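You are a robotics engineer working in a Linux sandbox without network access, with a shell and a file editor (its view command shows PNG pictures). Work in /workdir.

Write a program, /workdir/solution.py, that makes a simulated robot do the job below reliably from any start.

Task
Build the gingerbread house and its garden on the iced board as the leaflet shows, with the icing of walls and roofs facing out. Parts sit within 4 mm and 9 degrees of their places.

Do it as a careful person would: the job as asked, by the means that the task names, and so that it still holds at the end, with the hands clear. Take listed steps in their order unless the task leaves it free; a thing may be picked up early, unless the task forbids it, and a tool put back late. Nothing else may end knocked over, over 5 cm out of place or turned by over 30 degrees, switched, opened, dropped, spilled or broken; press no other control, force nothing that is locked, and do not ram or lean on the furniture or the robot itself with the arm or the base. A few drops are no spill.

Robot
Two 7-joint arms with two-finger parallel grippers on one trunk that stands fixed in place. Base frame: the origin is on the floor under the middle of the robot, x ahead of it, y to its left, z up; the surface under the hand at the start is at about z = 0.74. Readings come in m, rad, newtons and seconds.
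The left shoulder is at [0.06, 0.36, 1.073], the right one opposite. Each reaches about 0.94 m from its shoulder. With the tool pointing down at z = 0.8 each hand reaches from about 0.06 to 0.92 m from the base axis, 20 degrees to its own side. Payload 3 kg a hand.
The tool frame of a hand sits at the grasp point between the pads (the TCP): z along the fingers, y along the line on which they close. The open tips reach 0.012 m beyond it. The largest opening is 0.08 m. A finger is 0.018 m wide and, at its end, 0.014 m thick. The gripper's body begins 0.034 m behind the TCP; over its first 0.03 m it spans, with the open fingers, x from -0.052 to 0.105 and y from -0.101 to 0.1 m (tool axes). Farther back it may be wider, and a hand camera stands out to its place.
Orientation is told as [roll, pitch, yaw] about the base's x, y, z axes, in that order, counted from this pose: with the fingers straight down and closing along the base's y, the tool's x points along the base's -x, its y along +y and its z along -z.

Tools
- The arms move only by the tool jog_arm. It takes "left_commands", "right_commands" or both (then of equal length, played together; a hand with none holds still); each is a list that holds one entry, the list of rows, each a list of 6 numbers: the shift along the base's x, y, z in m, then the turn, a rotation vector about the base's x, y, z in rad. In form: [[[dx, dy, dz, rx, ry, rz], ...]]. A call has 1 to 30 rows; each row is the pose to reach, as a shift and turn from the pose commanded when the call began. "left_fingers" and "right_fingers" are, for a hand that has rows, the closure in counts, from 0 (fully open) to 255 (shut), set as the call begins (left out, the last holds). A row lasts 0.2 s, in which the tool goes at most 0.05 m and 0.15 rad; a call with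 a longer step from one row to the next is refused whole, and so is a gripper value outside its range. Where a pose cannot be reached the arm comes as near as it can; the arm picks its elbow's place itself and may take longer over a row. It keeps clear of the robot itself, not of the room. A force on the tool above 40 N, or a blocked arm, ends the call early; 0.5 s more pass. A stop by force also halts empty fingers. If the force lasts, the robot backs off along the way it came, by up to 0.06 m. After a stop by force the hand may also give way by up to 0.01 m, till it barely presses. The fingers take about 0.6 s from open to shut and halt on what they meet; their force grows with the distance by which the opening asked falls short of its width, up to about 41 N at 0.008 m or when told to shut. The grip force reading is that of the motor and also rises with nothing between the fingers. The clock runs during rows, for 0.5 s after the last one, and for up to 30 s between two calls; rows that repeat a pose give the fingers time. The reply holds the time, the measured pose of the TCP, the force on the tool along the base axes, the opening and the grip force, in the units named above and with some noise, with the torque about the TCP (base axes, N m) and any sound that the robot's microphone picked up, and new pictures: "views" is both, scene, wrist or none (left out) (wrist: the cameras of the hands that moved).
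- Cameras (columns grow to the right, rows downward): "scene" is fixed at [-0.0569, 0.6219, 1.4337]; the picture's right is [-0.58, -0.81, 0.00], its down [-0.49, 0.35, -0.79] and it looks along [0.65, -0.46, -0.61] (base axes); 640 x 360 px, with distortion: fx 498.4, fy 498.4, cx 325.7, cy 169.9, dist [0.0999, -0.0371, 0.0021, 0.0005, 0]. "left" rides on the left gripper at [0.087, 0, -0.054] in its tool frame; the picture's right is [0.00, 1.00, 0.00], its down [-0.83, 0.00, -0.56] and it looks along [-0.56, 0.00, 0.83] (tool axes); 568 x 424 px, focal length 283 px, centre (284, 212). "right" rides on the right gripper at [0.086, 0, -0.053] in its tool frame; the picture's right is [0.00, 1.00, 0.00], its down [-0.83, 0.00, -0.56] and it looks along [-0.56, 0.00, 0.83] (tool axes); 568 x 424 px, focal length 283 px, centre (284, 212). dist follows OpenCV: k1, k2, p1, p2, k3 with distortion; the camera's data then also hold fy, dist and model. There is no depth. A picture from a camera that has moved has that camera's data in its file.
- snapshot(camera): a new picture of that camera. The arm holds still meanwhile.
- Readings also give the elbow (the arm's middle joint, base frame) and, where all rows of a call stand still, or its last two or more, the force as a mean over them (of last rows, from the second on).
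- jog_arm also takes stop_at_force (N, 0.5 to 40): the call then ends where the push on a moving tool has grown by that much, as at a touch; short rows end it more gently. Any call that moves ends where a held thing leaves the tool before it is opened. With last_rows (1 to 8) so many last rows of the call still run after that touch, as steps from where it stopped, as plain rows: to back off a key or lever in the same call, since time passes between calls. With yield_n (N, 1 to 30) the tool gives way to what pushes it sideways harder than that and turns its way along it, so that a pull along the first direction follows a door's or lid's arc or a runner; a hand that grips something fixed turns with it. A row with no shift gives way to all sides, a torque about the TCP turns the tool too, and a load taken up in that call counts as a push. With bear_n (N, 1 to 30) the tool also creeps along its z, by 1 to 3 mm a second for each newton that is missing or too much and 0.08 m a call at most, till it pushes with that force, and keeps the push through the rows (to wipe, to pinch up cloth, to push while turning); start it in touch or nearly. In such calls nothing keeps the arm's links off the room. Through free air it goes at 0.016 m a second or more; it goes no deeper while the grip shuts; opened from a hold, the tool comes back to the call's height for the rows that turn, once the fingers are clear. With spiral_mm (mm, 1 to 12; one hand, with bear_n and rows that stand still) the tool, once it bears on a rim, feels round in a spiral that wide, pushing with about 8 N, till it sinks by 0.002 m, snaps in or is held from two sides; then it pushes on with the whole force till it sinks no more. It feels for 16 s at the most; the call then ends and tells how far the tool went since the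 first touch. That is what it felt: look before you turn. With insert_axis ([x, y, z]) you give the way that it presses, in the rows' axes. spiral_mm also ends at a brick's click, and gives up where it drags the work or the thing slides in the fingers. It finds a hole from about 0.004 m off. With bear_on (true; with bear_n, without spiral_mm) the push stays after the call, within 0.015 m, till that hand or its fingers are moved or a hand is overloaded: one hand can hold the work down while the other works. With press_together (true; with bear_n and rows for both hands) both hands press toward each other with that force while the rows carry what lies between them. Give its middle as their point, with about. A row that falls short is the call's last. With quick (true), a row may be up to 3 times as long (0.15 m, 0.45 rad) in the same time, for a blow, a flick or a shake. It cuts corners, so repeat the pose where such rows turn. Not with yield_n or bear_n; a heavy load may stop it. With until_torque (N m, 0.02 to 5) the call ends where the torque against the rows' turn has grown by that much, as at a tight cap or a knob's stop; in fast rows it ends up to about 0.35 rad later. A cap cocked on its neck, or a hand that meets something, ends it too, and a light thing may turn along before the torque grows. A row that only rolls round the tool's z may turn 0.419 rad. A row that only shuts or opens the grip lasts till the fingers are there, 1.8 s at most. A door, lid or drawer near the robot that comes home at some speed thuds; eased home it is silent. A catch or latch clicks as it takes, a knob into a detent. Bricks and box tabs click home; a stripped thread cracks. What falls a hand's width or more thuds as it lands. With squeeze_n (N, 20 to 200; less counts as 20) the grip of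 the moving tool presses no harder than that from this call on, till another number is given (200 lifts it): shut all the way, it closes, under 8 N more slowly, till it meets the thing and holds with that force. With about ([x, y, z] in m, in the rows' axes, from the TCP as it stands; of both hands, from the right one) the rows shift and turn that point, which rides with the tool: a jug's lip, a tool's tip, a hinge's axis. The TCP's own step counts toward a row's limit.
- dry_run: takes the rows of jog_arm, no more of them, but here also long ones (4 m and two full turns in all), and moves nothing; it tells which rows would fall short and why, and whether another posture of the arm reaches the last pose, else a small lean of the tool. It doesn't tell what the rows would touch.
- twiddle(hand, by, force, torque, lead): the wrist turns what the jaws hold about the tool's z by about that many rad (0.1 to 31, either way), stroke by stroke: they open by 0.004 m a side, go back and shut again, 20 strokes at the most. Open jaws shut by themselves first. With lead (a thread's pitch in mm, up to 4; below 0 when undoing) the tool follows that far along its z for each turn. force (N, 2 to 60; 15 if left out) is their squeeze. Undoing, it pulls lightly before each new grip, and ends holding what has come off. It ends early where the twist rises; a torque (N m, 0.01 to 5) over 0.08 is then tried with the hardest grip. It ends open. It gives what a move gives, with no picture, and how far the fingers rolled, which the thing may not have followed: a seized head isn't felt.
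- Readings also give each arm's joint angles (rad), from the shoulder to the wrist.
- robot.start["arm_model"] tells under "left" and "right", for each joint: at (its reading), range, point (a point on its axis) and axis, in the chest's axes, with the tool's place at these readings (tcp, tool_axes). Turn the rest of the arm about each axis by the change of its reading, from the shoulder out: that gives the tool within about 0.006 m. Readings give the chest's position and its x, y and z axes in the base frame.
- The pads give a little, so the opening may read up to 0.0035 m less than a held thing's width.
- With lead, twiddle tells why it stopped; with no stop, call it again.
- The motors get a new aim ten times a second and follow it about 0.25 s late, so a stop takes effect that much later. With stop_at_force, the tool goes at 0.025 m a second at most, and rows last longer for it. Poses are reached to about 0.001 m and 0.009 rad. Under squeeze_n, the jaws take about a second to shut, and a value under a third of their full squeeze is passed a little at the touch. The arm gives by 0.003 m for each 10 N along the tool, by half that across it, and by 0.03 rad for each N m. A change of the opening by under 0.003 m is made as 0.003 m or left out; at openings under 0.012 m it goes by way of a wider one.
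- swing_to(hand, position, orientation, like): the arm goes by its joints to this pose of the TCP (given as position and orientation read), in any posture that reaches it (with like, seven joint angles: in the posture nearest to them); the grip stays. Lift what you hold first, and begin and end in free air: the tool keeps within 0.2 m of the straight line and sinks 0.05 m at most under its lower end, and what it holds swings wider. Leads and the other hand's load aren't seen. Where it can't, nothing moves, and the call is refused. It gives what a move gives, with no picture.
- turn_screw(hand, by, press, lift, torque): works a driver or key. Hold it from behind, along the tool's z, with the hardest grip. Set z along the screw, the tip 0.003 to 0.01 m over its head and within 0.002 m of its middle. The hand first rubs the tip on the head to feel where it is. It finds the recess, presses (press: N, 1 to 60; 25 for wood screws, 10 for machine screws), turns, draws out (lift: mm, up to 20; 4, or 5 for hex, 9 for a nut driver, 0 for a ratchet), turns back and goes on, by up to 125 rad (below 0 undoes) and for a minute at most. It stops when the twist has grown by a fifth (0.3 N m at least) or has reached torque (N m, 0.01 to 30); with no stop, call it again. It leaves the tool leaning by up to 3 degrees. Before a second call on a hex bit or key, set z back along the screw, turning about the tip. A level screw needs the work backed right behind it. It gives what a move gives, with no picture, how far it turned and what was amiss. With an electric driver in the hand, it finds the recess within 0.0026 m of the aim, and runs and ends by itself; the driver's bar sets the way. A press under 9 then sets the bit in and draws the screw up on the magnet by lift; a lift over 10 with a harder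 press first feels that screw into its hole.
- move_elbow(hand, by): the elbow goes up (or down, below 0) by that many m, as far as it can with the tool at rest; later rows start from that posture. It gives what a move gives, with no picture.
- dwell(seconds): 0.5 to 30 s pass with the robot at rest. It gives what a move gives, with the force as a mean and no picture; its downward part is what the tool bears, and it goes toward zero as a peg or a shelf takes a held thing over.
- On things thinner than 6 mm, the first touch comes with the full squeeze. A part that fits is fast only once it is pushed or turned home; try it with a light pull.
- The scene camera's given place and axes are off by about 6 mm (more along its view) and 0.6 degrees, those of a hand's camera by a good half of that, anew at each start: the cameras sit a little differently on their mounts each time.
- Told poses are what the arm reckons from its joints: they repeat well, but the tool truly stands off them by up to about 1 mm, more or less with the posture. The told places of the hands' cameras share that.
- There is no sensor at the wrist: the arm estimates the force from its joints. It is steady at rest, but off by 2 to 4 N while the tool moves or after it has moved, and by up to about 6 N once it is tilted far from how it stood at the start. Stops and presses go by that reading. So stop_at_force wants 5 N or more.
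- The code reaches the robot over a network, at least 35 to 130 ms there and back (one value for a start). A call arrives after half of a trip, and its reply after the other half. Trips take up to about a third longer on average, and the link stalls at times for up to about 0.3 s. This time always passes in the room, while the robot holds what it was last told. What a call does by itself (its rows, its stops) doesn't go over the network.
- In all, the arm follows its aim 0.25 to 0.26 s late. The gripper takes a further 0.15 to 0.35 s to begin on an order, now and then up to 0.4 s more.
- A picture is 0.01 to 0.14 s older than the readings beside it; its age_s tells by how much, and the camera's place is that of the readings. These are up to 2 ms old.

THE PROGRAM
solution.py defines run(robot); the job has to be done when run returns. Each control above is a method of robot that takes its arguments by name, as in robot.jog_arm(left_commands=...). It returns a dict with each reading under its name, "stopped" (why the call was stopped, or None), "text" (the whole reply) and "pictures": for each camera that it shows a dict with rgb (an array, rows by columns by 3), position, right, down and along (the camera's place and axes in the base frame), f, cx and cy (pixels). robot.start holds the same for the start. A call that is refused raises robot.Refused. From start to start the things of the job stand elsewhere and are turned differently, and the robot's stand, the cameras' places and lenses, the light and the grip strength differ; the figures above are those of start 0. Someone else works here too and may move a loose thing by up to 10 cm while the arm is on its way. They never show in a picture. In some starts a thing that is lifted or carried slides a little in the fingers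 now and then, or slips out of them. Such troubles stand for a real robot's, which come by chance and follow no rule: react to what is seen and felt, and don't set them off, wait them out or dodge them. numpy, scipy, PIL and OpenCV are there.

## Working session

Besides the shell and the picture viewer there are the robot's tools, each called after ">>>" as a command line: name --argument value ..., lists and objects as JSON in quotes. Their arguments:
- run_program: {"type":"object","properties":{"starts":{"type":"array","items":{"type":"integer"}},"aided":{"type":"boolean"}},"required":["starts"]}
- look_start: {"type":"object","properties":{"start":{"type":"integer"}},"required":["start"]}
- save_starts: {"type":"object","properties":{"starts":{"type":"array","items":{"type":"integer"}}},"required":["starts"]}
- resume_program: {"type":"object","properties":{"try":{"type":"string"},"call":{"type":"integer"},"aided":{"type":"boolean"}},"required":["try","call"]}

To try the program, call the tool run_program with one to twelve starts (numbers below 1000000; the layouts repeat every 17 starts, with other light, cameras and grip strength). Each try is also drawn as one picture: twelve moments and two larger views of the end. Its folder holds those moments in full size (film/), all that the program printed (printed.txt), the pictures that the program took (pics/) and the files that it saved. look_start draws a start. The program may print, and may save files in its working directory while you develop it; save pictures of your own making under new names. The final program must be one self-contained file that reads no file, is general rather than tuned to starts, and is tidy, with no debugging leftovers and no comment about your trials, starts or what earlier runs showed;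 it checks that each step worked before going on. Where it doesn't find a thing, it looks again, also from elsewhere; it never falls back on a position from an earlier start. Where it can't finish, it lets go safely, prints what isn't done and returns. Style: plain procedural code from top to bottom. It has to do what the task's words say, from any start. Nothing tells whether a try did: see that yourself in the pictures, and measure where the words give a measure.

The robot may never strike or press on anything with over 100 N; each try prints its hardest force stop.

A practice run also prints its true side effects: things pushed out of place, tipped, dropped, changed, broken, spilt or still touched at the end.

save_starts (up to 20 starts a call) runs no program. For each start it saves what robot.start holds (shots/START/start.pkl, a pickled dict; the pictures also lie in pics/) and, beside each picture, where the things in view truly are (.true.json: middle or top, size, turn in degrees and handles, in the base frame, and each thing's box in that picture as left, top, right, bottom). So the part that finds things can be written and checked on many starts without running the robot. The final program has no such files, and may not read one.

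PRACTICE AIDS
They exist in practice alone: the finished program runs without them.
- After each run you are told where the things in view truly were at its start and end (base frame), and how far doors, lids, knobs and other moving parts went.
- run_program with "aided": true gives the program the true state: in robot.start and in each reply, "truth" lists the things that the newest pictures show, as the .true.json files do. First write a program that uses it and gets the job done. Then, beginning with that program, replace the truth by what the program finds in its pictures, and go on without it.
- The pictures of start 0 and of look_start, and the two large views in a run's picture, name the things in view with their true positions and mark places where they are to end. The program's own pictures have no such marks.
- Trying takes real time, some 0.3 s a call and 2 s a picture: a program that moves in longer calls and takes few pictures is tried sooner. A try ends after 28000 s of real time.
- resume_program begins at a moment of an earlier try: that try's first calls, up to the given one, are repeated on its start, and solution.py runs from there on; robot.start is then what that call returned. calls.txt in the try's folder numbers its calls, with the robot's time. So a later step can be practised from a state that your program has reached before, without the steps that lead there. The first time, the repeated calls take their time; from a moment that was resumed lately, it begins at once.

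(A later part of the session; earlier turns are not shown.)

```bash
cd /workdir; cat src/f_search.py src/i_track.py
```

```text
# ---------------------------------------------------------------------------------------------------
# Finding the leaflet and the parts
# ---------------------------------------------------------------------------------------------------

FLIPS = [turn(x=np.pi), turn(y=np.pi), turn(y=np.pi / 2)]
RESTS = np.array([np.eye(4), turn(x=90 * DEG), turn(x=-90 * DEG), turn(y=90 * DEG), turn(y=-90 * DEG), turn(x=np.pi)])
RACK_FLOOR = 4 * MM
CERTAIN, SURE, LIKELY = 0.8, 0.55, 0.38    # shares of a part's edges that have to be seen


def find_leaflet(job, views):
    """The leaflet's pose, from the step between paper and table along its lower edge and sides."""
    rim = [((x, 0, 0), (0, 0, 1)) for x in np.linspace(-200, 200, 14)]
    rim += [((side * 210, 0, z), (-side, 0, 0)) for side in (1, -1) for z in (15, 35, 55)]
    points, inward = np.array(rim).transpose(1, 0, 2)
    views = [in_scene(job, view, [job.leaflet]) for view in views]
    middle, span = np.array([0.22, 0, 0]), np.array([0.12, 0.16, 40 * DEG])
    for count, step in ((12000, 9), (3000, 4), (2000, 2)):
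        tries = middle + span * job.random.uniform(-1, 1, (count, 3))
        poses = np.tile(np.eye(4), (count, 1, 1))
        poses[:, :3, :3] = Rotation.from_euler("z", tries[:, 2:]).as_matrix()
        poses[:, :3, 3] = np.c_[tries[:, :2], np.full(count, -BOARD_HEIGHT)]
        poses = job.board["pose"] @ poses @ LEAFLET_LEAN
        score = np.zeros(count)
        for view in views:
            (inner, seen), (outer, also) = [pixel_index(view, placed_points(poses, (points + s * step * inward) * MM))
                                            for s in (1, -1)]
            white = view["maps"]["white"].astype(np.int16)
            score += np.sum((white[inner] - white[outer]) * seen * also, 1)
        middle, span = tries[score.argmax()], np.array([0.1, 0.3, 0.25]) * span
    return poses[score.argmax()]


def placed_points(poses, points):
    return points.astype(np.float32) @ np.swapaxes(poses[:, :3, :3], 1, 2).astype(np.float32) \
        + poses[:, None, :3, 3].astype(np.float32)


def gain_at(view, colour, index, credit=0.2):
    """For these pixels: 1 where they have the colour, but only credit if a known thing accounts for it, else -1."""
    if colour not in view["gains"]:
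        view["gains"][colour] = (cv2.morphologyEx(view["maps"][colour], cv2.MORPH_CLOSE, np.ones((5, 5), np.uint8)) & 254
                                 | explained(view, colour))
    code = view["gains"][colour][index]
    return np.where(code & 1, 1 + credit, 2) * (code / 255) - 1


def surface_sample(shape, count):
    area = np.cumsum(shape["surface"][:, 6])
    picks = np.searchsorted(area, (np.arange(count) * 0.618034 % 1) * area[-1])
    return shape["surface"][picks], shape["surface_colours"][picks]


def colour_score(shape, poses, views, count, credit=0.2):
    """For each pose: how much of the shape lies on its own colours, and how much of it is in sight at all."""
    surface, colours = surface_sample(shape, count)
    points = placed_points(poses, surface[:, :3])
    score, seen = np.zeros((2, len(poses)))
    for view in views:
        to_eye = np.einsum("nji,nj->ni", poses[:, :3, :3], view["camera"][:3, 3] - poses[:, :3, 3]) - shape["middle"]
        index, visible = pixel_index(view, points)
        weight = np.maximum(unit(to_eye) @ surface[:, 3:6].T, 0) * visible
        for colour in set(colours):
            own = colours == colour
            score += np.sum(weight[:, own] * gain_at(view, colour, (index[0][:, own], index[1][:, own]), credit), 1)
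        seen += weight.sum(1)
    return score / count, seen / count


def best_views(views, point, count):
    """Those of the views that show the point from nearest."""
    cloud = point + 0.02 * np.vstack([np.eye(3), -np.eye(3)[:2], np.zeros((1, 3))])
    worth = [pixel_index(view, cloud)[1].mean() / np.linalg.norm(view["camera"][:3, 3] - point) for view in views]
    return [views[k] for k in np.argsort(worth)[::-1][:count] if worth[k] > 0] or views[:1]


def floor_height(job, points):
    local = carry(inverse(job.board["pose"]), points)
    return job.table + BOARD_HEIGHT * (np.abs(local[..., :2]) < BOARD["box"][1, :2]).all(-1)


def colour_cloud(job, colour, views, middle, span):
    """Points in a box on the table that have the colour in the views, with nothing known to account for it."""
    points = job.random.uniform(-1, 1, (int(5e5 * span[0] * span[1] * 4) + 30000, 3))
    points = np.c_[middle[:2] + points[:, :2] * span[:2], job.table + 3 * MM + points[:, 2] ** 2 * span[2]]
    score, seen = np.zeros((2, len(points)))
    for view in views:
        index, visible = pixel_index(view, points.astype(np.float32))
        score += gain_at(view, colour, index) * visible
        seen += visible
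    return points[(score > 0.3 * seen) & (score > 1.1)]


def lowest_corner(shape, poses):
    return (poses[:, 2, :3] @ shape["corners"].T).min(1) + poses[:, 2, 3]


def scatter(job, shape, cloud, count):
    """Random poses with their middles in the cloud. Most of them rest on a side, the others lean."""
    random = job.random
    poses = RESTS[random.choice(6, count, p=[0.4, 0.22, 0.22, 0.05, 0.05, 0.06])]
    leaning = random.random(count) < 0.3
    lean = Rotation.from_rotvec(random.normal(0, 0.5, (count, 3)) * leaning[:, None])
    headings = Rotation.from_euler("z", random.uniform(0, 2 * np.pi, (count, 1)))
    poses[:, :3, :3] = (headings * lean).as_matrix() @ poses[:, :3, :3]
    middles = cloud[random.integers(len(cloud), size=count)]
    poses[:, :3, 3] = middles - poses[:, :3, :3] @ shape["middle"]
    above = lowest_corner(shape, poses) - floor_height(job, middles)
    poses[:, 2, 3] -= np.where(random.random(count) < 0.75, above, np.minimum(above, 0))
    return poses


def climb(job, shape, poses, views):
    """Lets each of the poses drift to a better colour score nearby."""
    random, count, brood = job.random, len(poses), 12
    for scale in np.geomspace(1, 0.15, 14):
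        steps = random.normal(0, scale, (count, brood, 6)) * np.repeat([7 * MM, 0.2], 3)
        steps[:, ::2, 2:5] = 0
        steps[:, 0] = 0
        tries = np.repeat(poses, brood, 0) @ shift(*shape["middle"])
        tries[:, :3, :3] = Rotation.from_rotvec(steps[..., 3:].reshape(-1, 3)).as_matrix() @ tries[:, :3, :3]
        tries = shifted(tries, steps[..., :3].reshape(-1, 3)) @ shift(*-shape["middle"])
        tries[:, 2, 3] += np.maximum(job.table - lowest_corner(shape, tries), 0)
        scores = colour_score(shape, tries, views, 90)[0].reshape(count, brood)
        poses = tries[np.arange(count) * brood + scores.argmax(1)]
    return poses, scores.max(1)


def distinct(shape, poses, scores, count, apart):
    """The best of the poses that put the shape's box in different places."""
    marks = placed_points(poses, shape["middle"] + np.vstack([np.zeros(3), np.diag(shape["box"][1] - shape["middle"])]))
    marks[:, 1:] = np.abs(marks[:, 1:] - marks[:, :1])
    order, kept = np.argsort(-scores)[:40 * count], []
    while len(order) and len(kept) < count:
        kept.append(order[0])
        order = order[np.abs(marks[order] - marks[order[0]]).max((1, 2)) > apart]
    return poses[kept]


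def judged_fit(shape, pose, views, spread, reaches, credit=0.7, **options):
    """A fit, with how sure it is by edges and colours, and its merit against other fits in the same views."""
    pose, share, evidence = fit_pose(shape, pose, views, spread, reaches, **options)
    score, seen = colour_score(shape, pose[None], views, 600, credit)
    colour = step_up(score[0] / (seen[0] + 0.01), -0.4, 0.3)
    return SimpleNamespace(pose=pose, sureness=share * colour, colour=colour, views=views, evidence=evidence,
                           merit=share * colour * max(score[0], 0.01) * shape["surface"][:, 6].sum())


def tracked_fit(job, shape, pose, views, spread, about, tries):
    """Fits a part that has most likely stayed at the pose. A fit farther off, by about spread, has to be clearly better."""
    stayed = judged_fit(shape, pose, views, np.minimum(spread, np.repeat([0.25 * MM, 0.003], 3)), (2.5, 2, 2),
                        about=about, creases=True)
    fits = []
    enough = (0.88, 0.75, 0.75, 0.75, SURE)
    while len(fits) < tries and max(fit.sureness for fit in fits + [stayed]) < enough[min(len(fits), 4)]:
        start = about @ from_twist(job.random.normal(size=6) * spread * min(len(fits) / 6, 1.5)) @ inverse(about) @ pose
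        fits.append(judged_fit(shape, start, views, spread, (9, 7, 5, 4, 3, 2, 2, 2), about=about, creases=True))
    moved = max(fits, key=lambda fit: fit.sureness * fit.merit, default=stayed)
    more = moved.merit > stayed.merit and moved.sureness * moved.evidence > stayed.sureness * stayed.evidence
    return moved if more and moved.sureness > stayed.sureness + 0.08 else stayed


def is_doubtful(fit):
    """Whether the views speak against a fit. Few edges may stand out where a part is seen against its like."""
    return fit.sureness < 0.3 if fit.evidence > 40 else fit.colour < 0.4


def settled(job, shape, pose):
    """The pose of a resting part, set level and onto the floor under it where it is nearly so."""
    middle = carry(pose, shape["middle"])
    axis = np.abs(pose[2, :3]).argmax()
    level = turn(*np.cross(pose[:3, axis] * np.sign(pose[2, axis]), UP))
    level = shift(*middle) @ level @ shift(*-middle) @ pose
    if np.linalg.norm(carry(level, shape["corners"]) - carry(pose, shape["corners"]), axis=1).max() > 2.5 * MM:
        return pose
    floors = job.table + np.array([0, BOARD_HEIGHT - SLOT_DEPTH, BOARD_HEIGHT] + [RACK_FLOOR] * shape["plate"])
    fall = min(floors - lowest_corner(shape, level[None])[0], key=abs)
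    return shifted(level, fall * UP * (abs(fall) < 2 * MM))


def intrusion(job, shape, pose, without):
    """The share of the shape's skin that would lie inside the table or inside other things."""
    skin, middle = carry(pose, shape["skin"][::2]), carry(pose, shape["middle"])
    inside = skin[:, 2] < job.table - 2.5 * MM
    for thing in standing_things(job):
        reach = shape["radius"] + thing["shape"]["radius"]
        if not among(thing, without) and np.linalg.norm(middle_of(thing) - middle) < reach:
            inside |= distance_from(thing["shape"], thing["pose"], skin) < -2 * MM
    return inside.mean()


def refit(job, shape, pose, views, without=()):
    """Fits a resting part from a rough pose. A fit counts for little where the part has no room, or is barely in sight."""
    fit = judged_fit(shape, pose, views, np.repeat([6 * MM, 0.12], 3), (7, 7, 5, 4, 3, 2, 2, 2), credit=0.2)
    trust = (1 - 0.8 * step_up(intrusion(job, shape, fit.pose, without), 0.02, 0.1)) * step_up(fit.evidence, 10, 70)
    fit.sureness, fit.merit = fit.sureness * trust, fit.merit * trust
    return fit


def best_nearby(job, shape, fit, without=()):
    """The fit, or a better one just beside it: a line of icing may have passed for an edge."""
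    nudges = [shift(x=x * MM, z=z * MM) for x, z in ((10, 0), (-10, 0), (0, 10), (0, -10))
              if fit.sureness < CERTAIN and shape["radius"] > 25 * MM]
    return max([fit] + [refit(job, shape, fit.pose @ nudge, fit.views, without) for nudge in nudges],
               key=lambda each: each.merit)


def icing_forward(shape, pose, views):
    """Evidence that a plate's icing lies on its -y face (above 0) or on its other face (below 0)."""
    solid = shape["solids"][0]
    grid = np.stack(np.meshgrid(*[np.arange(solid["low"][k], solid["high"][k], 1.3 * MM) for k in range(3)]), -1)[0]
    grid = grid[outline_distance(solid, grid) < -2.5 * MM]
    evidence = 0
    for view in views:
        to_eye = unit(carry(inverse(pose), view["camera"][:3, 3]) - shape["middle"])
        index, visible = pixel_index(view, carry(pose, grid * (1, -np.sign(to_eye[1]), 1)))
        if visible.sum() > 50 and abs(to_eye[1]) > 0.3:
            blue = view["image"][index][visible, 2] + 8
            iced = np.mean(blue > 1.8 * np.median(blue))
            evidence -= to_eye[1] * visible.mean() * np.clip(iced / 0.03 - 1, -1, 1)
    return evidence


def search(job, shape, views, middle, span):
    """The best fit of the shape in a box on the table, or None if its colour is not there."""
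    cloud = colour_cloud(job, shape["colour"], views, middle, span)
    if len(cloud) < 2:
        return None
    poses = scatter(job, shape, cloud, int(np.clip(12 * len(cloud), 3000, 16000)))
    poses = distinct(shape, poses, colour_score(shape, poses, views, 36)[0], 50, 12 * MM)
    poses = distinct(shape, *climb(job, shape, poses, views), 6, 8 * MM)
    fits = [refit(job, shape, pose, best_views(views, carry(pose, shape["middle"]), 6)) for pose in poses]
    best = max(fits, key=lambda fit: fit.sureness * fit.merit)
    centre = shift(*shape["middle"])
    flipped = climb(job, shape, np.array([best.pose @ centre @ flip @ inverse(centre) for flip in FLIPS]), best.views)[0]
    fits = [best] + [refit(job, shape, pose, best.views) for pose in (best.pose, *flipped)]
    return best_nearby(job, shape, max(fits, key=lambda fit: fit.merit))


def likeliest_part(job, part, fit):
    """Among the missing parts that look alike, the one that fits best where this one was found, with its fit."""
    best = part, fit
    for rival in job.parts:
        shape = rival["shape"]
        if (rival["pose"] is None and shape is not part["shape"] and shape["colour"] == part["shape"]["colour"]
                and 0.7 < shape["radius"] / part["shape"]["radius"] < 1.45):
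            starts = np.array([fit.pose, fit.pose @ shift(*part["shape"]["middle"] - shape["middle"])])
            for start in (fit.pose, *climb(job, shape, starts, fit.views)[0]):
                other = refit(job, shape, start, fit.views)
                if other.merit > best[1].merit:
                    best = rival, other
    return best


def search_missing(job, views, middle, span, needed):
    """Looks for the parts without a pose, the large ones first. Gives the places of finds that were not sure enough."""
    hints, seen = [], None
    for part in sorted(job.parts, key=lambda each: -each["shape"]["surface"][:, 6].sum()):
        while part["pose"] is None:
            seen = seen or [in_scene(job, view) for view in views]
            fit = search(job, part["shape"], seen, middle, span)
            if fit is None or fit.sureness < needed:
                hints += [carry(fit.pose, part["shape"]["middle"])] if fit and fit.sureness > 0.1 else []
                break
            found, fit = likeliest_part(job, part, fit)
            turned = found["shape"]["plate"] and icing_forward(found["shape"], fit.pose, seen) < 0
            found["pose"] = settled(job, found["shape"], fit.pose) @ turn(z=np.pi * turned)
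            seen = None
    return hints


def is_racked(job, part):
    return (part["pose"] is not None and part["shape"]["plate"] and part["pose"][2, 2] > 0.95
            and 1.5 * MM < part["pose"][2, 3] - job.table < 8 * MM)


def racks_under(job, parts):
    """The racks: one runs under each row of upright plates that stand a little above the table."""
    racked = [part for part in parts if is_racked(job, part)]
    racks = []
    for part in sorted(racked, key=lambda each: -each["shape"]["box"][1, 0]):
        pose = shift(*part["pose"][:2, 3], job.table) @ turn(z=heading_of(part["pose"]))
        row = [other for other in racked if (np.abs(carry(inverse(pose), other["pose"][:3, 3])[:2]) < (0.17, 0.01)).all()]
        if among(part, row):
            ends = np.concatenate([carry(inverse(pose) @ other["pose"], other["shape"]["corners"])[:, 0] for other in row])
            racks.append(dict(shape=rack_shape(ends.min() / MM - 6, ends.max() / MM + 6), pose=pose))
            racked = [other for other in racked if not among(other, row)]
    return racks
# ---------------------------------------------------------------------------------------------------
# Keeping track of the parts
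# ---------------------------------------------------------------------------------------------------

SEATED = 3 * MM, 6 * DEG          # how near its place a part has to be seen
WIDE_LOOKS = [(0.04, 0.33, 0, 45, 0.38), (-0.08, 0.36, 0, 80, 0.33), (0.05, 0.38, 75, 48, 0.35),
              (0.17, 0.33, 10, 80, 0.3), (0.07, 0.33, -75, 48, 0.36)]
WIDER_LOOKS = [(-0.1, 0.12, -20, 75, 0.3), (0.15, 0.12, -30, 65, 0.3), (0.1, 0.55, 40, 60, 0.33),
               (-0.1, 0.55, 40, 75, 0.33), (-0.02, 0.3, 130, 60, 0.3)]


def middle_of(part):
    return carry(part["pose"], part["shape"]["middle"])


def missing_parts(job):
    return [part for part in job.parts if part["pose"] is None]


def parts_near(job, point, radius):
    return [part for part in resting_parts(job)
            if np.linalg.norm(middle_of(part) - point) < radius + part["shape"]["radius"]]


def nearest_twin(shape, pose, goal):
    """Of all poses that serve as the goal, the one that is turned most like the pose."""
    if is_round(shape):
        relative = inverse(goal) @ pose
        return goal @ turn(z=np.arctan2(relative[1, 0] - relative[0, 1], relative[0, 0] + relative[1, 1]))
    return min((goal @ twin for twin in shape["twins"]), key=lambda twin: gap_between(twin, pose)[1])


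def misfit(shape, pose, goal):
    """How far a part's middle is from where it should be, and by what angle the part is turned."""
    centre = shift(*shape["middle"])
    return gap_between(pose @ centre, nearest_twin(shape, pose, goal) @ centre)


def part_in_place(job, step):
    for part in resting_parts(job):
        if part["kind"] == step["kind"]:
            distance, angle = misfit(part["shape"], part["pose"], job.board["pose"] @ step["pose"])
            if distance < SEATED[0] and angle < SEATED[1]:
                return part
    return None


def is_built_on(job, part):
    """Whether the part is in its place with another one on it. That one hides it, and would show if it had moved."""
    names = {step["name"] for step in STEPS if step["kind"] == part["kind"] and part_in_place(job, step) is part}
    return any(names & set(step["rests_on"]) and part_in_place(job, step) for step in STEPS)


def on_board(job, view):
    """The view with its camera set right by the board's edges, and the sag: how that moves the hand's tool."""
    spread = np.repeat([0.5 * MM, 0.001], 3)
    seen = fit_pose(BOARD, job.board["pose"], [in_scene(job, view, [job.board])], spread, (4, 3, 2, 2), view["camera"])[0]
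    change, tool = job.board["pose"] @ inverse(seen), view["told_tool"][:3, 3]
    return dict(view, camera=change @ view["camera"], sag=carry(change, tool) - tool)


def look_around(job, point, looks=((-70, 42), (0, 80), (15, 42), (90, 50)), distance=0.24):
    """Views of a point from several sides, by the free hands."""
    views = []
    for hand in [hand for hand in HANDS if not job.held[hand]]:
        if not job.held[OTHER[hand]]:
            park(job, OTHER[hand])
        views += [look_at(job, hand, point, SIDE[hand] * heading * DEG, dip * DEG, distance) for heading, dip in looks]
    return [on_board(job, view) for view in views if view]


def look_over_table(job, looks):
    """Views of the table on both sides of the board."""
    views = []
    for hand in [hand for hand in HANDS if not job.held[hand]]:
        for ahead, out, heading, dip, distance in looks:
            target = np.r_[job.board["pose"][:2, 3] + (ahead, SIDE[hand] * out), job.table + 0.02]
            views.append(look_at(job, hand, target, SIDE[hand] * heading * DEG, dip * DEG, distance))
        park(job, hand)
    return [view for view in views if view]


def fit_in_place(job, part, views):
    """The fit of a resting part at its pose, in the views that show it best."""
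    views = best_views([in_scene(job, view, [part]) for view in views], middle_of(part), 6)
    return max((judged_fit(part["shape"], part["pose"], views, np.repeat([spread * MM, spread * 0.015], 3), reaches)
                for spread, reaches in ((0.3, (2.5, 2, 2)), (1, (4, 3, 2, 2)))), key=lambda fit: fit.sureness)


def glance_over(job, views, doubt=0.12):
    """Notes the places of nearby parts that these views speak against, for a closer look."""
    for part in resting_parts(job):
        close = [view for view in views if np.linalg.norm(view["camera"][:3, 3] - middle_of(part)) < 0.36]
        fit = close and not is_built_on(job, part) and fit_in_place(job, part, close)
        if fit and fit.sureness < doubt and fit.evidence > 60:
            job.doubts += [middle_of(part)] * all(np.linalg.norm(middle_of(part) - place) > 0.08 for place in job.doubts)


def review(job, part, views, doubt):
    """Checks a resting part in views from all round. It gets a new pose if it has moved, and none if it is gone."""
    shape, pose, stayed = part["shape"], part["pose"], fit_in_place(job, part, views)
    same = misfit(shape, stayed.pose, pose)[0] < 1.5 * MM
    if stayed.sureness > CERTAIN and same or stayed.evidence < 40:
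        return
    starts = [stayed.pose] + [pose @ turn(x=angle * DEG) for angle in (-12, 12) if shape["plate"]]
    moved = max((refit(job, shape, start, stayed.views, [part]) for start in starts), key=lambda fit: fit.merit)
    moved = best_nearby(job, shape, moved, [part])
    if moved.sureness > max(SURE, stayed.sureness + 0.2) and moved.evidence > 0.7 * stayed.evidence:
        part["pose"] = settled(job, shape, moved.pose)
    elif stayed.sureness > SURE and not same:
        part["pose"] = settled(job, shape, stayed.pose)
    elif stayed.sureness < doubt:
        part["pose"] = None


def search_near(job, point, views):
    """Looks for missing parts around a point, in views of it, and checks the other parts there."""
    hints = []
    for doubt, needed in ((0.1, SURE), (0.25, LIKELY)):
        for part in sorted(parts_near(job, point, 0.15), key=lambda each: -middle_of(each)[2]):
            if not is_built_on(job, part):
                review(job, part, views, doubt)
        hints = search_missing(job, views, point, np.array([0.16, 0.16, 0.16]), needed)
    return hints


def find_parts(job, places=()):
    """Looks at the places, and then farther afield, till no part is missing."""
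    places, looks = list(places), [WIDE_LOOKS, WIDER_LOOKS]
    for _ in range(10):
        if places:
            place = places.pop(0)
            hints = search_near(job, place, look_around(job, place))
            places += [hint for hint in hints if np.linalg.norm(hint - place) > 0.05][:1]
        elif looks and missing_parts(job):
            job.overview += look_over_table(job, looks.pop(0))
            places = search_table(job)
        if not missing_parts(job):
            break
    job.overview = []


def look_after(job, part, lost):
    """Looks over the place where the part was last, once the hands are empty."""
    place = np.r_[middle_of(part)[:2], floor_height(job, middle_of(part)) + 0.02]
    if lost:
        part["pose"] = None
    find_parts(job, [place])


def is_laid_out(job, part):
    """Whether the part seems to stand in a rack if it is a plate, and else to rest the right way up."""
    shape = part["shape"]
    return is_racked(job, part) if shape["plate"] else part["pose"][2, :3] @ shape["rests"][0][2, :3] > 0.95


def search_table(job):
    return search_missing(job, job.overview, job.board["pose"][:3, 3] + (0.03, 0, 0), np.array([0.3, 0.7, 0.1]), SURE)


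def survey(job):
    """Finds the board, the leaflet, the racks and all parts. The plates in the racks help to calibrate the cameras.

    A part that seems to rest oddly from afar is looked for anew from close by."""
    close = find_board(job)
    wide = look_over_table(job, WIDE_LOOKS)
    job.leaflet.update(pose=find_leaflet(job, close + wide[::len(WIDE_LOOKS)]), margin=3 * MM)
    job.overview = wide + close[::3]
    search_table(job)
    job.fixtures += racks_under(job, job.parts)
    calibrate(job, close + wide, [job.board] + [part for part in job.parts if is_racked(job, part)], (4, 3, 3, 2, 2, 2))
    for part in resting_parts(job):
        part["pose"] = settled(job, part["shape"], part["pose"])
    if missing_parts(job):
        find_parts(job, search_table(job))
    for part in job.parts:
        if part["pose"] is not None and not is_laid_out(job, part):
            look_after(job, part, True)
    job.fixtures[2:] = racks_under(job, job.parts)
    job.overview = []
```

```bash
cd /workdir; cat src/j_work.py src/z_main.py
```

```text
# ---------------------------------------------------------------------------------------------------
# Taking, passing and placing a part
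# ---------------------------------------------------------------------------------------------------

ABOVE_MOUTH = 3 * MM              # where a part stops for a last look before it goes in
ABOVE_SEAT = 0.6 * MM             # where it is let go: a part that is pressed down springs over
PRESSED = 1 * MM                  # but a fir that hangs by its points would be dragged along by the opening fingers
THIN = 7 * MM                     # a grip narrower than this is on a plate's faces
GIVE = 0.8 * MM                   # how much thinner a part looks in a light grip, unless it is held by its faces
STIFFNESS = 26 / MM               # and the newtons by which it is squeezed thinner still
FEEL = np.array([(0, 0), (0, 1), (0, -1), (1, 0), (-1, 0), (0, 0), (1, 1), (-1, -1), (1, -1), (-1, 1),
                 (0, 2), (0, -2), (2, 0), (-2, 0), (3.5, 0), (-3.5, 0)]) * 0.9 * MM


def viewpoints_on(job, hold, shape, keep_off):
    """The free hand's viewpoints on the hold's stop, from another side than the camera of the hand that works there."""
    hand, stop = OTHER[hold.hand], hold.stop
    tool = stop.pose @ hold.grip
    target = carry(stop.pose, shape["middle"]) + stop.up * stop.rise / 2
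    cameras = cameras_around(target, np.array([0.19, 0.24, 0.3, 0.38]))
    own = unit(target - (tool @ job.lens[hold.hand])[:3, 3])
    cost = 1.5 * (cameras.along @ own) ** 2 + 1.5 * np.abs(np.log(cameras.distance / 0.19)) + 0.1 * np.abs(cameras.roll)
    cost += np.abs(cameras.dip - 35 * DEG) + shape["plate"] * (1 - np.abs(cameras.along @ stop.pose[:3, 1]))
    wrist = link_balls(job.arms[hold.hand], hold.joints[None])[0, -1]
    cost += 4 * np.maximum(SIDE[hand] * (wrist[1] - cameras.poses[:, 1, 3]), 0)
    points = carry(shifted(stop.pose, stop.up * (stop.rise + ABOVE_MOUTH)), shape["skin"][::7])
    points = np.vstack([points, points - stop.up * stop.rise])
    blockers = [(thing["shape"]["faces"], thing["pose"]) for thing in parts_near(job, target, 0.2)]
    hand_faces = [face for box in hand_boxes(hold.width) for face in box_faces(box)]
    blockers.append((hand_faces, shifted(tool, stop.up * stop.rise)))
    own_room = gather(job.table, room_taken(job, hold, shape))
    return viewpoints(job, hand, cameras, cost, points, blockers, [own_room, *keep_off])


def places_to_show(job, part, hold):
    """The hold itself and then, for a plate held by its faces, the same grip at some heights over its stop."""
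    yield hold
    for height in (0.05, 0.09, 0.13) if hold.width < THIN else ():
        above = make_stop(shifted(hold.stop.pose, height * UP), 0, RELEASE)
        yield from holds_at(job, hold.hand, [hold], [above], surroundings(job, [part]), 2 * MM).values()


def watch(job, part, hold, before=()):
    """Aims the free hand's camera at the hold's stop, or over it if the part would be hidden there.

    While other holds come before that one, the hand rather waits than takes a poor viewpoint."""
    hand, shape, poor = OTHER[hold.hand], part["shape"], []
    keep_off = [gather(job.table, room_taken(job, each, shape)) for each in (hold, *before)]
    for shown in places_to_show(job, part, hold):
        choices = viewpoints_on(job, shown, shape, keep_off)
        poor = poor or choices
        if aim_camera(job, hand, [each for each in choices if each.hidden < (0.6 if hold.width < THIN else 0.85)]):
            break
    else:
        shown = not before and aim_camera(job, hand, poor) and hold
    job.watching = shown and SimpleNamespace(hand=hand, aim=job.aim[hand], pose=hold.stop.pose,
                                             shown=None if shown is hold else shown.stop.pose)
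    if not (job.watching or park(job, hand)):
        raise Blocked(f"the {hand} hand cannot make way")


def is_watching(job, hold):
    now = job.watching
    return (now and now.hand == OTHER[hold.hand] and gap_between(now.pose, hold.stop.pose)[0] < 0.01
            and gap_between(now.aim, job.aim[now.hand])[0] < 0.01)


def is_hidden(part, view):
    return pixel_index(view, carry(part["pose"], part["shape"]["skin"]))[1].mean() < 0.3


def swung_poses(job, shape, pose, tool, views):
    """By its colour, the poses to which a held part has most likely swung between the pads."""
    moves = np.tile(np.eye(4), (4000, 1, 1))
    moves[:, :3, :3] = Rotation.from_euler("y", job.random.uniform(-np.pi, np.pi, (len(moves), 1))).as_matrix()
    moves[:, [0, 2], 3] = job.random.normal(0, 7 * MM, (len(moves), 2))
    poses = tool @ moves @ inverse(tool) @ pose
    return distinct(shape, poses, colour_score(shape, poses, views, 80, 0.7)[0], 5, 5 * MM)


def fit_held(job, hand, views, felt=False):
    """Fits the part that the hand holds. It may have slid and turned between the pads.

    The hand's own camera sees a plate edge on. That view alone can't tell how far it has slid.
    Where the part was felt to go into its seat, it takes a sure fit to say otherwise."""
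    part, shape = job.held[hand], job.held[hand]["shape"]
    if job.width[hand] > THIN:
        squeezed = GIVE + min(grip_force(job, hand), SQUEEZE) / STIFFNESS
        shape = squashed(shape, inverse(job.in_hand[hand]), 1 - squeezed / job.width[hand])
    tool = shifted(tool_pose(job, hand), job.sag[hand])
    play = 1 if job.width[hand] < THIN else 3
    spread = np.array([4 * MM, play * 0.3 * MM, 4 * MM, play * 0.005, 0.07, play * 0.005])
    pose, views = tool @ job.in_hand[hand], [in_scene(job, view, [part]) for view in views]
    blind = job.width[hand] < THIN and is_hidden(part, views[1])
    fit = tracked_fit(job, shape, pose, views, spread, tool, 0 if blind else 20)
    if fit.sureness < LIKELY and not blind:
        swung = max((tracked_fit(job, shape, start, views, spread, tool, 4)
                     for start in swung_poses(job, shape, pose, tool, views)), key=lambda each: each.sureness * each.merit)
        fit = swung if swung.sureness > SURE and swung.merit > fit.merit else fit
    if felt and fit.sureness < SURE and fit.colour > 0.5:
        return
    if is_doubtful(fit):
        raise Trouble(f"the {part['kind']} is not seen well in the {hand} hand")
    part["pose"], job.in_hand[hand] = fit.pose, inverse(tool) @ fit.pose


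def both_views(job, hand):
    return [on_board(job, take_view(job, each)) for each in (hand, OTHER[hand])]


def measure_held(job, hand, felt=False):
    """Sees with both cameras where the held part is against the board."""
    views = both_views(job, hand)
    job.sag[hand] = views[0]["sag"]
    fit_held(job, hand, views, felt)


def measure_at(job, part, hold):
    """Measures the held part over the hold's stop. If it is hidden there, it is first held up to the watching hand."""
    hand, hover = hold.hand, shifted(hold.stop.pose, hold.stop.lift)
    if not is_watching(job, hold):
        watch(job, part, hold)
    shown = job.watching.shown if job.watching else None
    if shown is not None and try_travel(job, hand, shown @ inverse(job.in_hand[hand])):
        measure_held(job, hand)
        travel(job, hand, hover @ inverse(job.in_hand[hand]))
    measure_held(job, hand)


def sees_load(job, hand):
    """Looks at the held part, wherever the hand is. Gives whether it was seen."""
    part = job.held[hand]
    try:
        measure_at(job, part, SimpleNamespace(hand=hand, grip=inverse(job.in_hand[hand]), width=job.width[hand], cost=0,
                                              joints=joint_angles(job, hand), stop=make_stop(part["pose"], 0, RELEASE)))
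    except Trouble as trouble:
        print(trouble)
        return False
    return True


def squeeze(job, hand, shape, width, least):
    """Closes the fingers on a part of about that width. Gives the opening at which they hold it, or 0.

    Only a plate's faces bear the whole squeeze. Elsewhere the fingers go just far enough to press lightly.
    They make no step under 3 mm, so they come to a slightly narrower opening by way of a wider one."""
    if width < THIN:
        return set_opening(job, hand, 0)
    under, stride, enough = (2 * MM, 1.2 * MM, 2) if "soft" in shape else (3.5 * MM, 3.2 * MM, 4)
    for count, opening in enumerate(np.arange(width - under, least - under, -stride)):
        if count and stride < 3 * MM:
            set_opening(job, hand, opening + 7 * MM)
        set_opening(job, hand, opening)
        if grip_force(job, hand) > enough:
            return job.reading[hand + "_opening"]
    return 0


def close_on(job, part, hold, tool):
    """Comes in along the fingers, with care, and shuts them on the part."""
    hand = hold.hand
    stopped = follow(job, hand, [tool @ shift(z=-35 * MM), tool @ shift(z=-15 * MM)], 5 * MM, stop_at_force=TOUCH)
    stopped = stopped or follow(job, hand, [tool], 2 * MM, stop_at_force=TOUCH)
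    if stopped and gap_between(job.aim[hand], tool)[0] < 4 * MM:
        stopped = follow(job, hand, [job.aim[hand] @ shift(z=-0.7 * MM)], 2 * MM)
    if not stopped:
        low, high = hold.width + np.array((-20, 20) if hasattr(hold, "rough") else (-7.5, 2.5)) * MM
        low = max(low, 2.5 * MM)
        if low < squeeze(job, hand, part["shape"], hold.width, low) < high:
            short = (inverse(tool_pose(job, hand)) @ tool)[:3, 3] * (1, 0, 1)
            job.held[hand], job.width[hand], job.sag[hand] = part, hold.width, np.zeros(3)
            job.in_hand[hand] = shifted(inverse(hold.grip), short)
            return
        stopped = f"the fingers shut to {job.reading[hand + '_opening'] / MM:.0f} mm"
        set_opening(job, hand, hold.width + SPARE)
    follow(job, hand, [tool @ shift(z=-STAND_OFF)], 10 * MM)
    raise Trouble(f"the {hand} hand did not get hold of the {part['kind']}: {stopped}")


def approach(job, hold, pose):
    """Takes the hand to where it waits before it grips the part at this pose, with the fingers just wide enough."""
    spare = hold.stop.spare if hasattr(hold, "stop") else SPARE
    travel(job, hold.hand, pose @ hold.grip @ shift(z=-STAND_OFF), min(hold.width + spare, FULL_OPENING))


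def seen_change(job, part, hand):
    """How the resting part truly lies against its known pose, as the hand sees it from close by.

    If the view speaks against that pose, it is trouble. But not for a second time, when a look all round has found
    the part there again."""
    shape, views = part["shape"], [in_scene(job, take_view(job, hand), [part])]
    spread = np.array([2 * MM, 2 * MM, 0.5 * MM, 0.015, 0.015, 0.03])
    fit = tracked_fit(job, shape, part["pose"], views, spread, shift(*middle_of(part)), 6)
    if is_doubtful(fit) or misfit(shape, fit.pose, part["pose"])[0] > 5 * MM:
        if np.linalg.norm(part.get("doubted", 0) - middle_of(part)) < 2 * MM:
            return np.eye(4)
        part["doubted"] = middle_of(part)
        raise Trouble(f"the {part['kind']} is not seen where it was")
    change = fit.pose @ inverse(part["pose"])
    return shift(*carry(change, middle_of(part)) - middle_of(part)) if is_round(shape) else change


def feel_along(job, hand, poses, step, force=TOUCH):
    """Moves a hand with its load till it touches something. The free hand makes way if the arms come too close."""
    other, stopped = OTHER[hand], follow(job, hand, poses, step, stop_at_force=force)
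    if stopped == OUT_OF_REACH and "other arm" in job.reading["text"]:
        job.setbacks[other] += [job.aim[other]] * 2
        if park(job, other):
            stopped = follow(job, hand, poses[-1:], step, stop_at_force=force)
    return stopped


def take(job, part, hold):
    """Looks at the resting part, grips it and lifts it."""
    hand, stop = hold.hand, hold.stop
    change = seen_change(job, part, hand)
    part["pose"] = change @ part["pose"]
    close_on(job, part, hold, change @ stop.pose @ hold.grip)
    stopped = feel_along(job, hand, [shifted(job.aim[hand], stop.lift)], 5 * MM, 2 * TOUCH)
    if stopped:
        let_go(job, hand, RELEASE)
        raise Trouble(f"the {part['kind']} is stuck: {stopped}")


def let_go(job, hand, spare):
    """Opens the fingers a little, and draws them back."""
    job.held[hand] = None
    set_opening(job, hand, job.width[hand] + spare)
    follow(job, hand, [job.aim[hand] @ shift(z=-STAND_OFF)], 8 * MM)


def set_down(job, hand):
    """Lowers the held part onto a free spot of the table, however it hangs in the fingers, and lets go."""
    if not job.held[OTHER[hand]]:
        park(job, OTHER[hand])
    any(try_travel(job, hand, shifted(tool, HOVER * UP)) for tool in laying_poses(job, hand))
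    part, tips = job.held[hand], carry(job.aim[hand], box_corners(hand_boxes(job.width[hand] + SPARE)))
    height = min(lowest_corner(part["shape"], part["pose"][None])[0], tips[:, 2].min() - 1 * MM) - job.table
    follow(job, hand, [shifted(job.aim[hand], (1 * MM - height) * UP)], 2 * MM, stop_at_force=TOUCH)
    let_go(job, hand, SPARE)


def hand_over(job, part, giver, taker, meeting):
    """Passes the part from the giving hand to the taker's hold."""
    park(job, taker.hand)
    travel(job, giver, meeting @ inverse(job.in_hand[giver]))
    approach(job, taker, meeting)
    job.sag[giver] = np.zeros(3)
    fit_held(job, giver, [take_view(job, hand) for hand in (giver, taker.hand)])
    if not hands_fit_together(SimpleNamespace(grip=inverse(job.in_hand[giver]), width=job.width[giver]), taker):
        raise Trouble(f"the {part['kind']} has slid in the {giver} hand")
    close_on(job, part, taker, part["pose"] @ taker.grip)
    let_go(job, giver, SPARE)
    park(job, giver)


def bring_to(job, hand, pose):
    """The tool's pose that brings the held part to this pose. The hand first turns, if that is worth it."""
    part = job.held[hand]
    pose = nearest_twin(part["shape"], part["pose"], pose)
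    if gap_between(pose, part["pose"])[1] * part["shape"]["radius"] > 0.4 * MM:
        turned = frame(pose[:3, :3], part["pose"][:3, 3] + 1 * MM * UP) @ inverse(job.in_hand[hand])
        follow(job, hand, [turned], 5 * MM)
    return frame(job.aim[hand][:3, :3], tool_pose(job, hand)[:3, 3] + pose[:3, 3] - part["pose"][:3, 3])


def put(job, part, hold):
    """Carries the part to the hold's stop, sets it in by sight and touch, and lets go."""
    hand, stop, shape = hold.hand, hold.stop, part["shape"]
    travel(job, hand, shifted(stop.pose, stop.lift) @ inverse(job.in_hand[hand]))
    measure_at(job, part, hold)
    around, drop = surroundings(job, [part]), stop.up * (stop.rise + ABOVE_MOUTH)
    short = -PRESSED if "pointed" in shape and hold.width > THIN else ABOVE_SEAT
    for count, feel in enumerate(FEEL @ turn(z=-heading_of(stop.pose))[:2, :3]):
        if count % 5 == 2 or job.watching and not is_watching(job, hold):
            measure_at(job, part, hold)
        if stop_clearance(around, stop.pose @ inverse(job.in_hand[hand]), hold.width, stop) < -1 * MM:
            raise Trouble(f"the {part['kind']} has slid too far in the {hand} hand")
        mouth = shifted(stop.pose, drop + feel)
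        for _ in range(3):
            feel_along(job, hand, [bring_to(job, hand, mouth)], 4 * MM)
            measure_held(job, hand)
            if corner_gap(shape, part["pose"], mouth) < 2 * MM:
                break
        above = bring_to(job, hand, mouth)
        if feel_along(job, hand, [above, shifted(above, short * stop.up - drop)], 2 * MM):
            follow(job, hand, [shifted(job.aim[hand], short * UP)], 2 * MM)
        measure_held(job, hand, corner_gap(shape, part["pose"], stop.pose) < 2.5 * MM)
        if is_home(part, stop):
            roomy = stop_clearance(around, job.aim[hand], hold.width, make_stop(stop.pose, 0, SPARE)) > 2.5 * MM
            let_go(job, hand, SPARE if roomy else RELEASE)
            part["pose"] = stop.rest if is_round(shape) else part["pose"]
            return
        feel_along(job, hand, [shifted(above, 2 * MM * stop.up)], 5 * MM, 2 * TOUCH)
    job.doubts.append(stop.pose[:3, 3])
    raise Trouble(f"the {part['kind']} does not go in")


def corner_gap(shape, pose, goal):
    """The farthest that any corner of the part is from where it should be."""
    corners = [carry(each, shape["corners"]) for each in (pose, nearest_twin(shape, pose, goal))]
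    return np.linalg.norm(corners[0] - corners[1], axis=1).max()


def is_home(part, stop):
    """Whether the held part may be let go at the stop. What is halfway into its slot or hole drops in by itself."""
    shape, pose = part["shape"], part["pose"]
    leeway = 4.8 * MM if shape["plate"] and stop.rise == SLOT_DEPTH else 3.5 * MM
    return corner_gap(shape, pose, stop.pose) < leeway or is_round(shape) and corner_gap(shape, pose, stop.rest) < 6.5 * MM


def check_placed(job, part, hand):
    """Sees how the part that was just let go has come to rest, and whether its neighbours have stayed."""
    views = both_views(job, hand)
    if part["shape"]["plate"] and is_hidden(part, in_scene(job, views[1], [part])):
        views = look_around(job, middle_of(part), ((-60, 40), (0, 50))) or views
    fit = tracked_fit(job, part["shape"], part["pose"], [in_scene(job, view, [part]) for view in views],
                      np.repeat([2 * MM, 0.04], 3), shift(*middle_of(part)), 8)
    if is_doubtful(fit):
        raise Trouble(f"the {part['kind']} has not stayed where it was let go")
    part["pose"] = settled(job, part["shape"], fit.pose)
    glance_over(job, views)


def move_part(job, part, plan):
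    """Makes one leg of the part's way. Holds and viewpoints that led to trouble are noted as setbacks."""
    hand = plan.first.hand
    try:
        if not job.held[hand]:
            for each in HANDS:
                if is_twisted(job, each):
                    park(job, each)
            approach(job, plan.first, plan.first.stop.pose)
            if plan.last:
                watch(job, part, plan.last, [plan.first])
            elif not park(job, OTHER[hand]):
                raise Blocked(f"the {OTHER[hand]} hand cannot make way")
            take(job, part, plan.first)
        if plan.last:
            put(job, part, plan.last)
            check_placed(job, part, hand)
        elif hasattr(plan.first, "rough"):
            set_down(job, hand)
        else:
            hand_over(job, part, hand, plan.taker, plan.meeting)
    except Trouble:
        job.setbacks[hand] += [hold.stop.pose @ hold.grip for hold in (plan.first, plan.last) if hasattr(hold, "stop")]
        job.setbacks[OTHER[hand]].append(job.aim[OTHER[hand]])
        job.watching = None
        raise


def push(job, part, plan):
    """Slides the part along the table with a finger."""
    hand = plan.hand
    park(job, OTHER[hand])
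    travel(job, hand, plan.start @ shift(z=-STAND_OFF), plan.opening)
    follow(job, hand, [plan.start, shifted(plan.start, plan.stroke)], 3 * MM, stop_at_force=TOUCH)
    follow(job, hand, [shifted(job.aim[hand], -0.1 * plan.stroke) @ shift(z=-STAND_OFF)], 8 * MM)
    part["pose"] = shifted(part["pose"], plan.stroke)
    return True
# ---------------------------------------------------------------------------------------------------
# The job
# ---------------------------------------------------------------------------------------------------

LEGS = 16                         # how many moves are spent on one step at the most


class Stuck(Trouble):
    """No move toward a step was found."""


def new_job(robot):
    """All that the program knows, at the start."""
    def each_hand(make):
        return {hand: make(hand) for hand in HANDS}

    start = robot.start
    job = SimpleNamespace(robot=robot, reading=start, random=np.random.default_rng(1), table=0.74,
                          board=None, leaflet=None, fixtures=[], overview=[], doubts=[], watching=None,
                          parts=[dict(kind=step["kind"], shape=SHAPES[step["kind"]], pose=None) for step in STEPS],
                          held=dict.fromkeys(HANDS), in_hand={}, width={}, sag={},
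                          setbacks=each_hand(lambda hand: []), arms=each_hand(lambda hand: read_arm(start, hand)),
                          mount=dict.fromkeys(HANDS, np.eye(4)), offset=dict.fromkeys(HANDS, np.zeros(3)),
                          bias=dict.fromkeys(HANDS, np.zeros(3)), balance=dict.fromkeys(HANDS, (1, 1, 1)))
    job.aim = each_hand(lambda hand: tool_pose(job, hand))
    job.lens = each_hand(lambda hand: inverse(job.aim[hand]) @ make_view(start["pictures"][hand])["told"])
    return job


def goal_on_supports(job, step):
    """The step's goal, shifted toward where the parts that it rests on truly stand."""
    goal = job.board["pose"] @ step["pose"]
    mouth = goal[:3, 3] + step["rise"] * UP / 2
    offsets = [np.zeros(3)]
    for support in [each for each in STEPS if each["name"] in step["rests_on"]]:
        part = part_in_place(job, support)
        meant = nearest_twin(part["shape"], part["pose"], job.board["pose"] @ support["pose"])
        offsets += [carry(part["pose"] @ inverse(meant), mouth) - mouth] * 2
    return shifted(goal, np.mean(offsets, 0) * (1, 1, 0))


def done_steps(job):
    """The parts that are in place on all that they need, by the names of their steps."""
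    done = {}
    for step in STEPS:
        part = part_in_place(job, step)
        if part and step["needs"] <= set(done):
            done[step["name"]] = part
    return done


def ready_steps(job):
    """The steps that are not done, but could be."""
    done = set(done_steps(job))
    return [step for step in STEPS if step["name"] not in done and step["needs"] <= done]


def is_stray(job, part):
    """Whether a spare part lies on the board, but not next to a place that is ready for it."""
    return floor_height(job, middle_of(part)) > job.table and not any(
        misfit(part["shape"], part["pose"], job.board["pose"] @ step["pose"])[0] < 8 * MM
        for step in ready_steps(job) if step["kind"] == part["kind"])


def spare_parts(job):
    return [part for part in resting_parts(job) if not among(part, done_steps(job).values())]


def next_move(job, step):
    """The part to move for this step, and its stops. What lies astray on the board is cleared off first."""
    goal, spare = goal_on_supports(job, step), spare_parts(job)
    held = [part for part in job.held.values() if part]
    strays = sorted((part for part in spare if is_stray(job, part)), key=lambda part: -middle_of(part)[2])
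    fitting = sorted((part for part in spare if part["kind"] == step["kind"]),
                     key=lambda part: np.linalg.norm(middle_of(part) - goal[:3, 3]))
    if not held + strays + fitting:
        raise Stuck(f"no {step['kind']} was found")
    part = (held + strays + fitting)[0]
    if part["kind"] == step["kind"] and all(stray is part for stray in strays):
        return part, goal_stops(part["shape"], goal, step["rise"])
    return part, waiting_stops(job, part, surroundings(job, [part]))


def make_room(job, part, stops):
    """Where no way leads to the stops: sets a neighbour aside, or brings the part out to a better place."""
    other, plan = clearing_plan(job, part, stops, spare_parts(job))
    if plan:
        return carry_out(job, other, plan)
    if all_holds(job, grips_of(part["shape"]), stops, surroundings(job, [part])):
        plan = find_plan(job, part, other_stops(job, part)) or turning_plan(job, part)
        if plan:
            return carry_out(job, part, plan)
        part["cornered"] = part.get("cornered", 0) + 1
        ways = [(rough_plan, carry_out), (pushing_plan, push)]
        for planner, mover in ways if part["cornered"] % 3 else ways[::-1]:
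            plan = planner(job, part)
            if plan:
                return mover(job, part, plan) and look_after(job, part, True)
    look_after(job, part, False)
    raise Stuck(f"no way was found to move the {part['kind']}")


def carry_out(job, part, plan):
    """Moves the part by the plan, and gives whether that went well. If something may have moved, it looks again."""
    try:
        move_part(job, part, plan)
    except Trouble as trouble:
        print(trouble)
        holders = [hand for hand in HANDS if job.held[hand]]
        if not (isinstance(trouble, Blocked) or holders and sees_load(job, holders[0])):
            empty_hands(job)
            look_after(job, part, bool(holders) or isinstance(trouble, Dropped))
        return False
    return True


def work_on(job, step):
    """One move toward the step."""
    holding = any(job.held.values())
    if missing_parts(job) and not holding:
        find_parts(job, [job.board["pose"][:3, 3]])
    part, stops = next_move(job, step)
    plan = find_plan(job, part, stops) or holding and find_plan(job, part, other_stops(job, part))
    if plan:
        carry_out(job, part, plan)
    elif holding:
        empty_hands(job)
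        look_after(job, part, True)
    else:
        make_room(job, part, stops)


def empty_hands(job):
    for hand in HANDS:
        if job.held[hand]:
            set_down(job, hand)


def clear_hands(job):
    for hand in HANDS + HANDS[:1]:
        park(job, hand)


def build(job):
    """Works through the leaflet's steps in their order, and goes back to any that has come undone."""
    legs = dict.fromkeys([step["name"] for step in STEPS], 0)
    looked_over = False
    while True:
        steps = [step for step in ready_steps(job) if legs[step["name"]] < LEGS]
        try:
            if job.doubts:
                find_parts(job, [job.doubts.pop(0)])
            elif steps:
                legs[steps[0]["name"]] += 1
                looked_over = False
                work_on(job, steps[0])
            elif looked_over:
                return
            else:
                looked_over = True
                looks = (-80, 35), (-25, 35), (10, 70)
                glance_over(job, look_around(job, job.board["pose"][:3, 3] + 0.03 * UP, looks, 0.26), 0.4)
        except Trouble as trouble:
            print(trouble)
            if isinstance(trouble, Stuck):
                legs[steps[0]["name"]] += 4


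def run(robot):
    job = new_job(robot)
    for stages in ((survey, build), (empty_hands,), (clear_hands,)):
        try:
            for stage in stages:
                stage(job)
        except Trouble as trouble:
            print(trouble)
    undone = [step["name"] for step in STEPS if not (job.board and step["name"] in done_steps(job))]
    print("Not done: " + ", ".join(undone) if undone else "The house and its garden are built.")
```

```bash
cd /workdir; grep -n -i "chimney" runs/029_start138/log.txt | cut -c1-220 | head -50; ls runs/029_start138 | head -80
```

```text
84:[371 678s] STEP chimney
85:[371 678s] PLAN chimney 1s None
89:[371 678s] PLAN chimney 0s None
90:[371 678s] TURN chimney 0s None
91:[371 678s] ROUGH chimney 6s l w36 p[-5  4 39] z[ 0.32 -0.26 -0.91] c1.5 g8.0 s0.0
95:[421 790s]     search chimney None
96:[421 790s]     search chimney None
97:[421 790s]   NEAR [0.48 0.44 0.76] 1s missing ['chimney'] 0
98:[460 851s]     search chimney s0.52 [484.4 435.8 739. ][  -0.1   -0.4 -109.8]
99:[460 851s]   TABLE 1s missing ['chimney'] 1
100:[491 920s]     search chimney None
101:[491 920s]     search chimney None
102:[491 920s]   NEAR [0.48 0.44 0.76] 1s missing ['chimney'] 0
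103:[530 982s]     search chimney s0.54 [484.3 435.6 738.7][  -0.1   -0.7 -109.6]
104:[530 982s]   TABLE 2s missing ['chimney'] 1
105:[561 1051s]     search chimney None
106:[561 1051s]     search chimney None
107:[561 1051s]   NEAR [0.48 0.44 0.76] 1s missing ['chimney'] 0
108:[561 1051s] STEP chimney
110:[595 1121s]     search chimney s0.14 [633.5 115.3 872.2][133.1 -55.7  57.2]
111:[595 1121s]     search chimney s0.24 [676.7 137.9 778.3][ 76.   70.1 -56.8]
112:[595 1121s]   NEAR [0.62 0.1  0.76] 3s missing ['chimney'] 1
113:[627 1186s]     search chimney s0.05 [690.9  96.  772.7][-73.6  63.  -62.9]
114:[627 1186s]     search chimney None
115:[627 1186s]   NEAR [0.68 0.12 0.78] 2s missing ['chimney'] 0
116:[663 1245s]     search chimney s0.52 [484.6 436.1 739.3][   1.6   -0.4 -109.8]
117:[663 1245s]   TABLE 1s missing ['chimney'] 1
118:[694 1312s]     search chimney None
119:[694 1312s]     search chimney None
120:[694 1312s]   NEAR [0.48 0.44 0.76] 1s missing ['chimney'] 0
121:[733 1377s]     search chimney s0.54 [484.3 435.9 738.9][   0.8   -0.6 -109.5]
122:[733 1377s]   TABLE 2s missing ['chimney'] 1
123:[764 1443s]     search chimney None
124:[764 1443s]     search chimney None
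125:[764 1443s]   NEAR [0.48 0.44 0.76] 1s missing ['chimney'] 0
126:[764 1443s] TROUBLE no chimney was found s0.86 n563
127:[764 1443s] STEP chimney
128:[796 1510s]     search chimney s0.24 [658.2 110.5 877.8][-136.9  113.2   -5.9]
129:[796 1510s]     search chimney s0.16 [669.9 135.2 772.7][  54.7   18.3 -136.2]
130:[796 1510s]   NEAR [0.62 0.1  0.76] 5s missing ['chimney'] 1
131:[828 1576s]     search chimney None
132:[828 1576s]     search chimney None
133:[828 1576s]   NEAR [0.66 0.13 0.79] 3s missing ['chimney'] 0
134:[864 1636s]     search chimney s0.53 [484.6 436.  738.6][   1.2   -0.6 -109.5]
135:[864 1636s]   TABLE 1s missing ['chimney'] 1
136:[895 1704s]     search chimney None
137:[895 1704s]     search chimney None
138:[895 1704s]   NEAR [0.48 0.44 0.76] 1s missing ['chimney'] 0
139:[934 1767s]     search chimney s0.50 [484.5 435.9 738.7][-0.6 -0.8 70.5]
140:[934 1767s]   TABLE 2s missing ['chimney'] 1
calls.txt
d0070_calib.pkl
d0070_plan.pkl
d0070_table.pkl
d0076_grip.pkl
d0087_held.pkl
d0090_held.pkl
d0093_held.pkl
d0097_placed.pkl
d0097_plan.pkl
d0104_grip.pkl
d0115_held.pkl
d0118_held.pkl
d0121_held.pkl
d0125_placed.pkl
d0125_plan.pkl
d0130_grip.pkl
d0142_held.pkl
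d0145_held.pkl
d0149_held.pkl
d0153_placed.pkl
d0153_plan.pkl
d0160_grip.pkl
d0170_held.pkl
d0173_held.pkl
d0177_held.pkl
d0181_placed.pkl
d0181_plan.pkl
d0192_grip.pkl
d0205_held.pkl
d0209_held.pkl
d0212_held.pkl
d0215_held.pkl
d0238_placed.pkl
d0238_plan.pkl
d0244_trouble.pkl
d0278_near.pkl
d0278_plan.pkl
d0287_grip.pkl
d0297_held.pkl
d0300_held.pkl
d0304_held.pkl
d0308_placed.pkl
d0308_plan.pkl
d0317_grip.pkl
d0326_held.pkl
d0330_held.pkl
d0333_held.pkl
d0337_placed.pkl
d0337_plan.pkl
d0350_grip.pkl
d0360_held.pkl
d0363_held.pkl
d0367_held.pkl
d0371_placed.pkl
d0371_plan.pkl
d0378_grip.pkl
d0421_near.pkl
d0460_table.pkl
d0491_near.pkl
d0530_table.pkl
d0561_near.pkl
d0595_near.pkl
d0627_near.pkl
d0663_table.pkl
d0694_near.pkl
d0733_table.pkl
d0764_near.pkl
d0764_trouble.pkl
d0796_near.pkl
d0828_near.pkl
d0864_table.pkl
d0895_near.pkl
d0934_table.pkl
d0965_near.pkl
d0965_trouble.pkl
d0997_near.pkl
d1031_near.pkl
d1067_table.pkl
d1098_near.pkl
```

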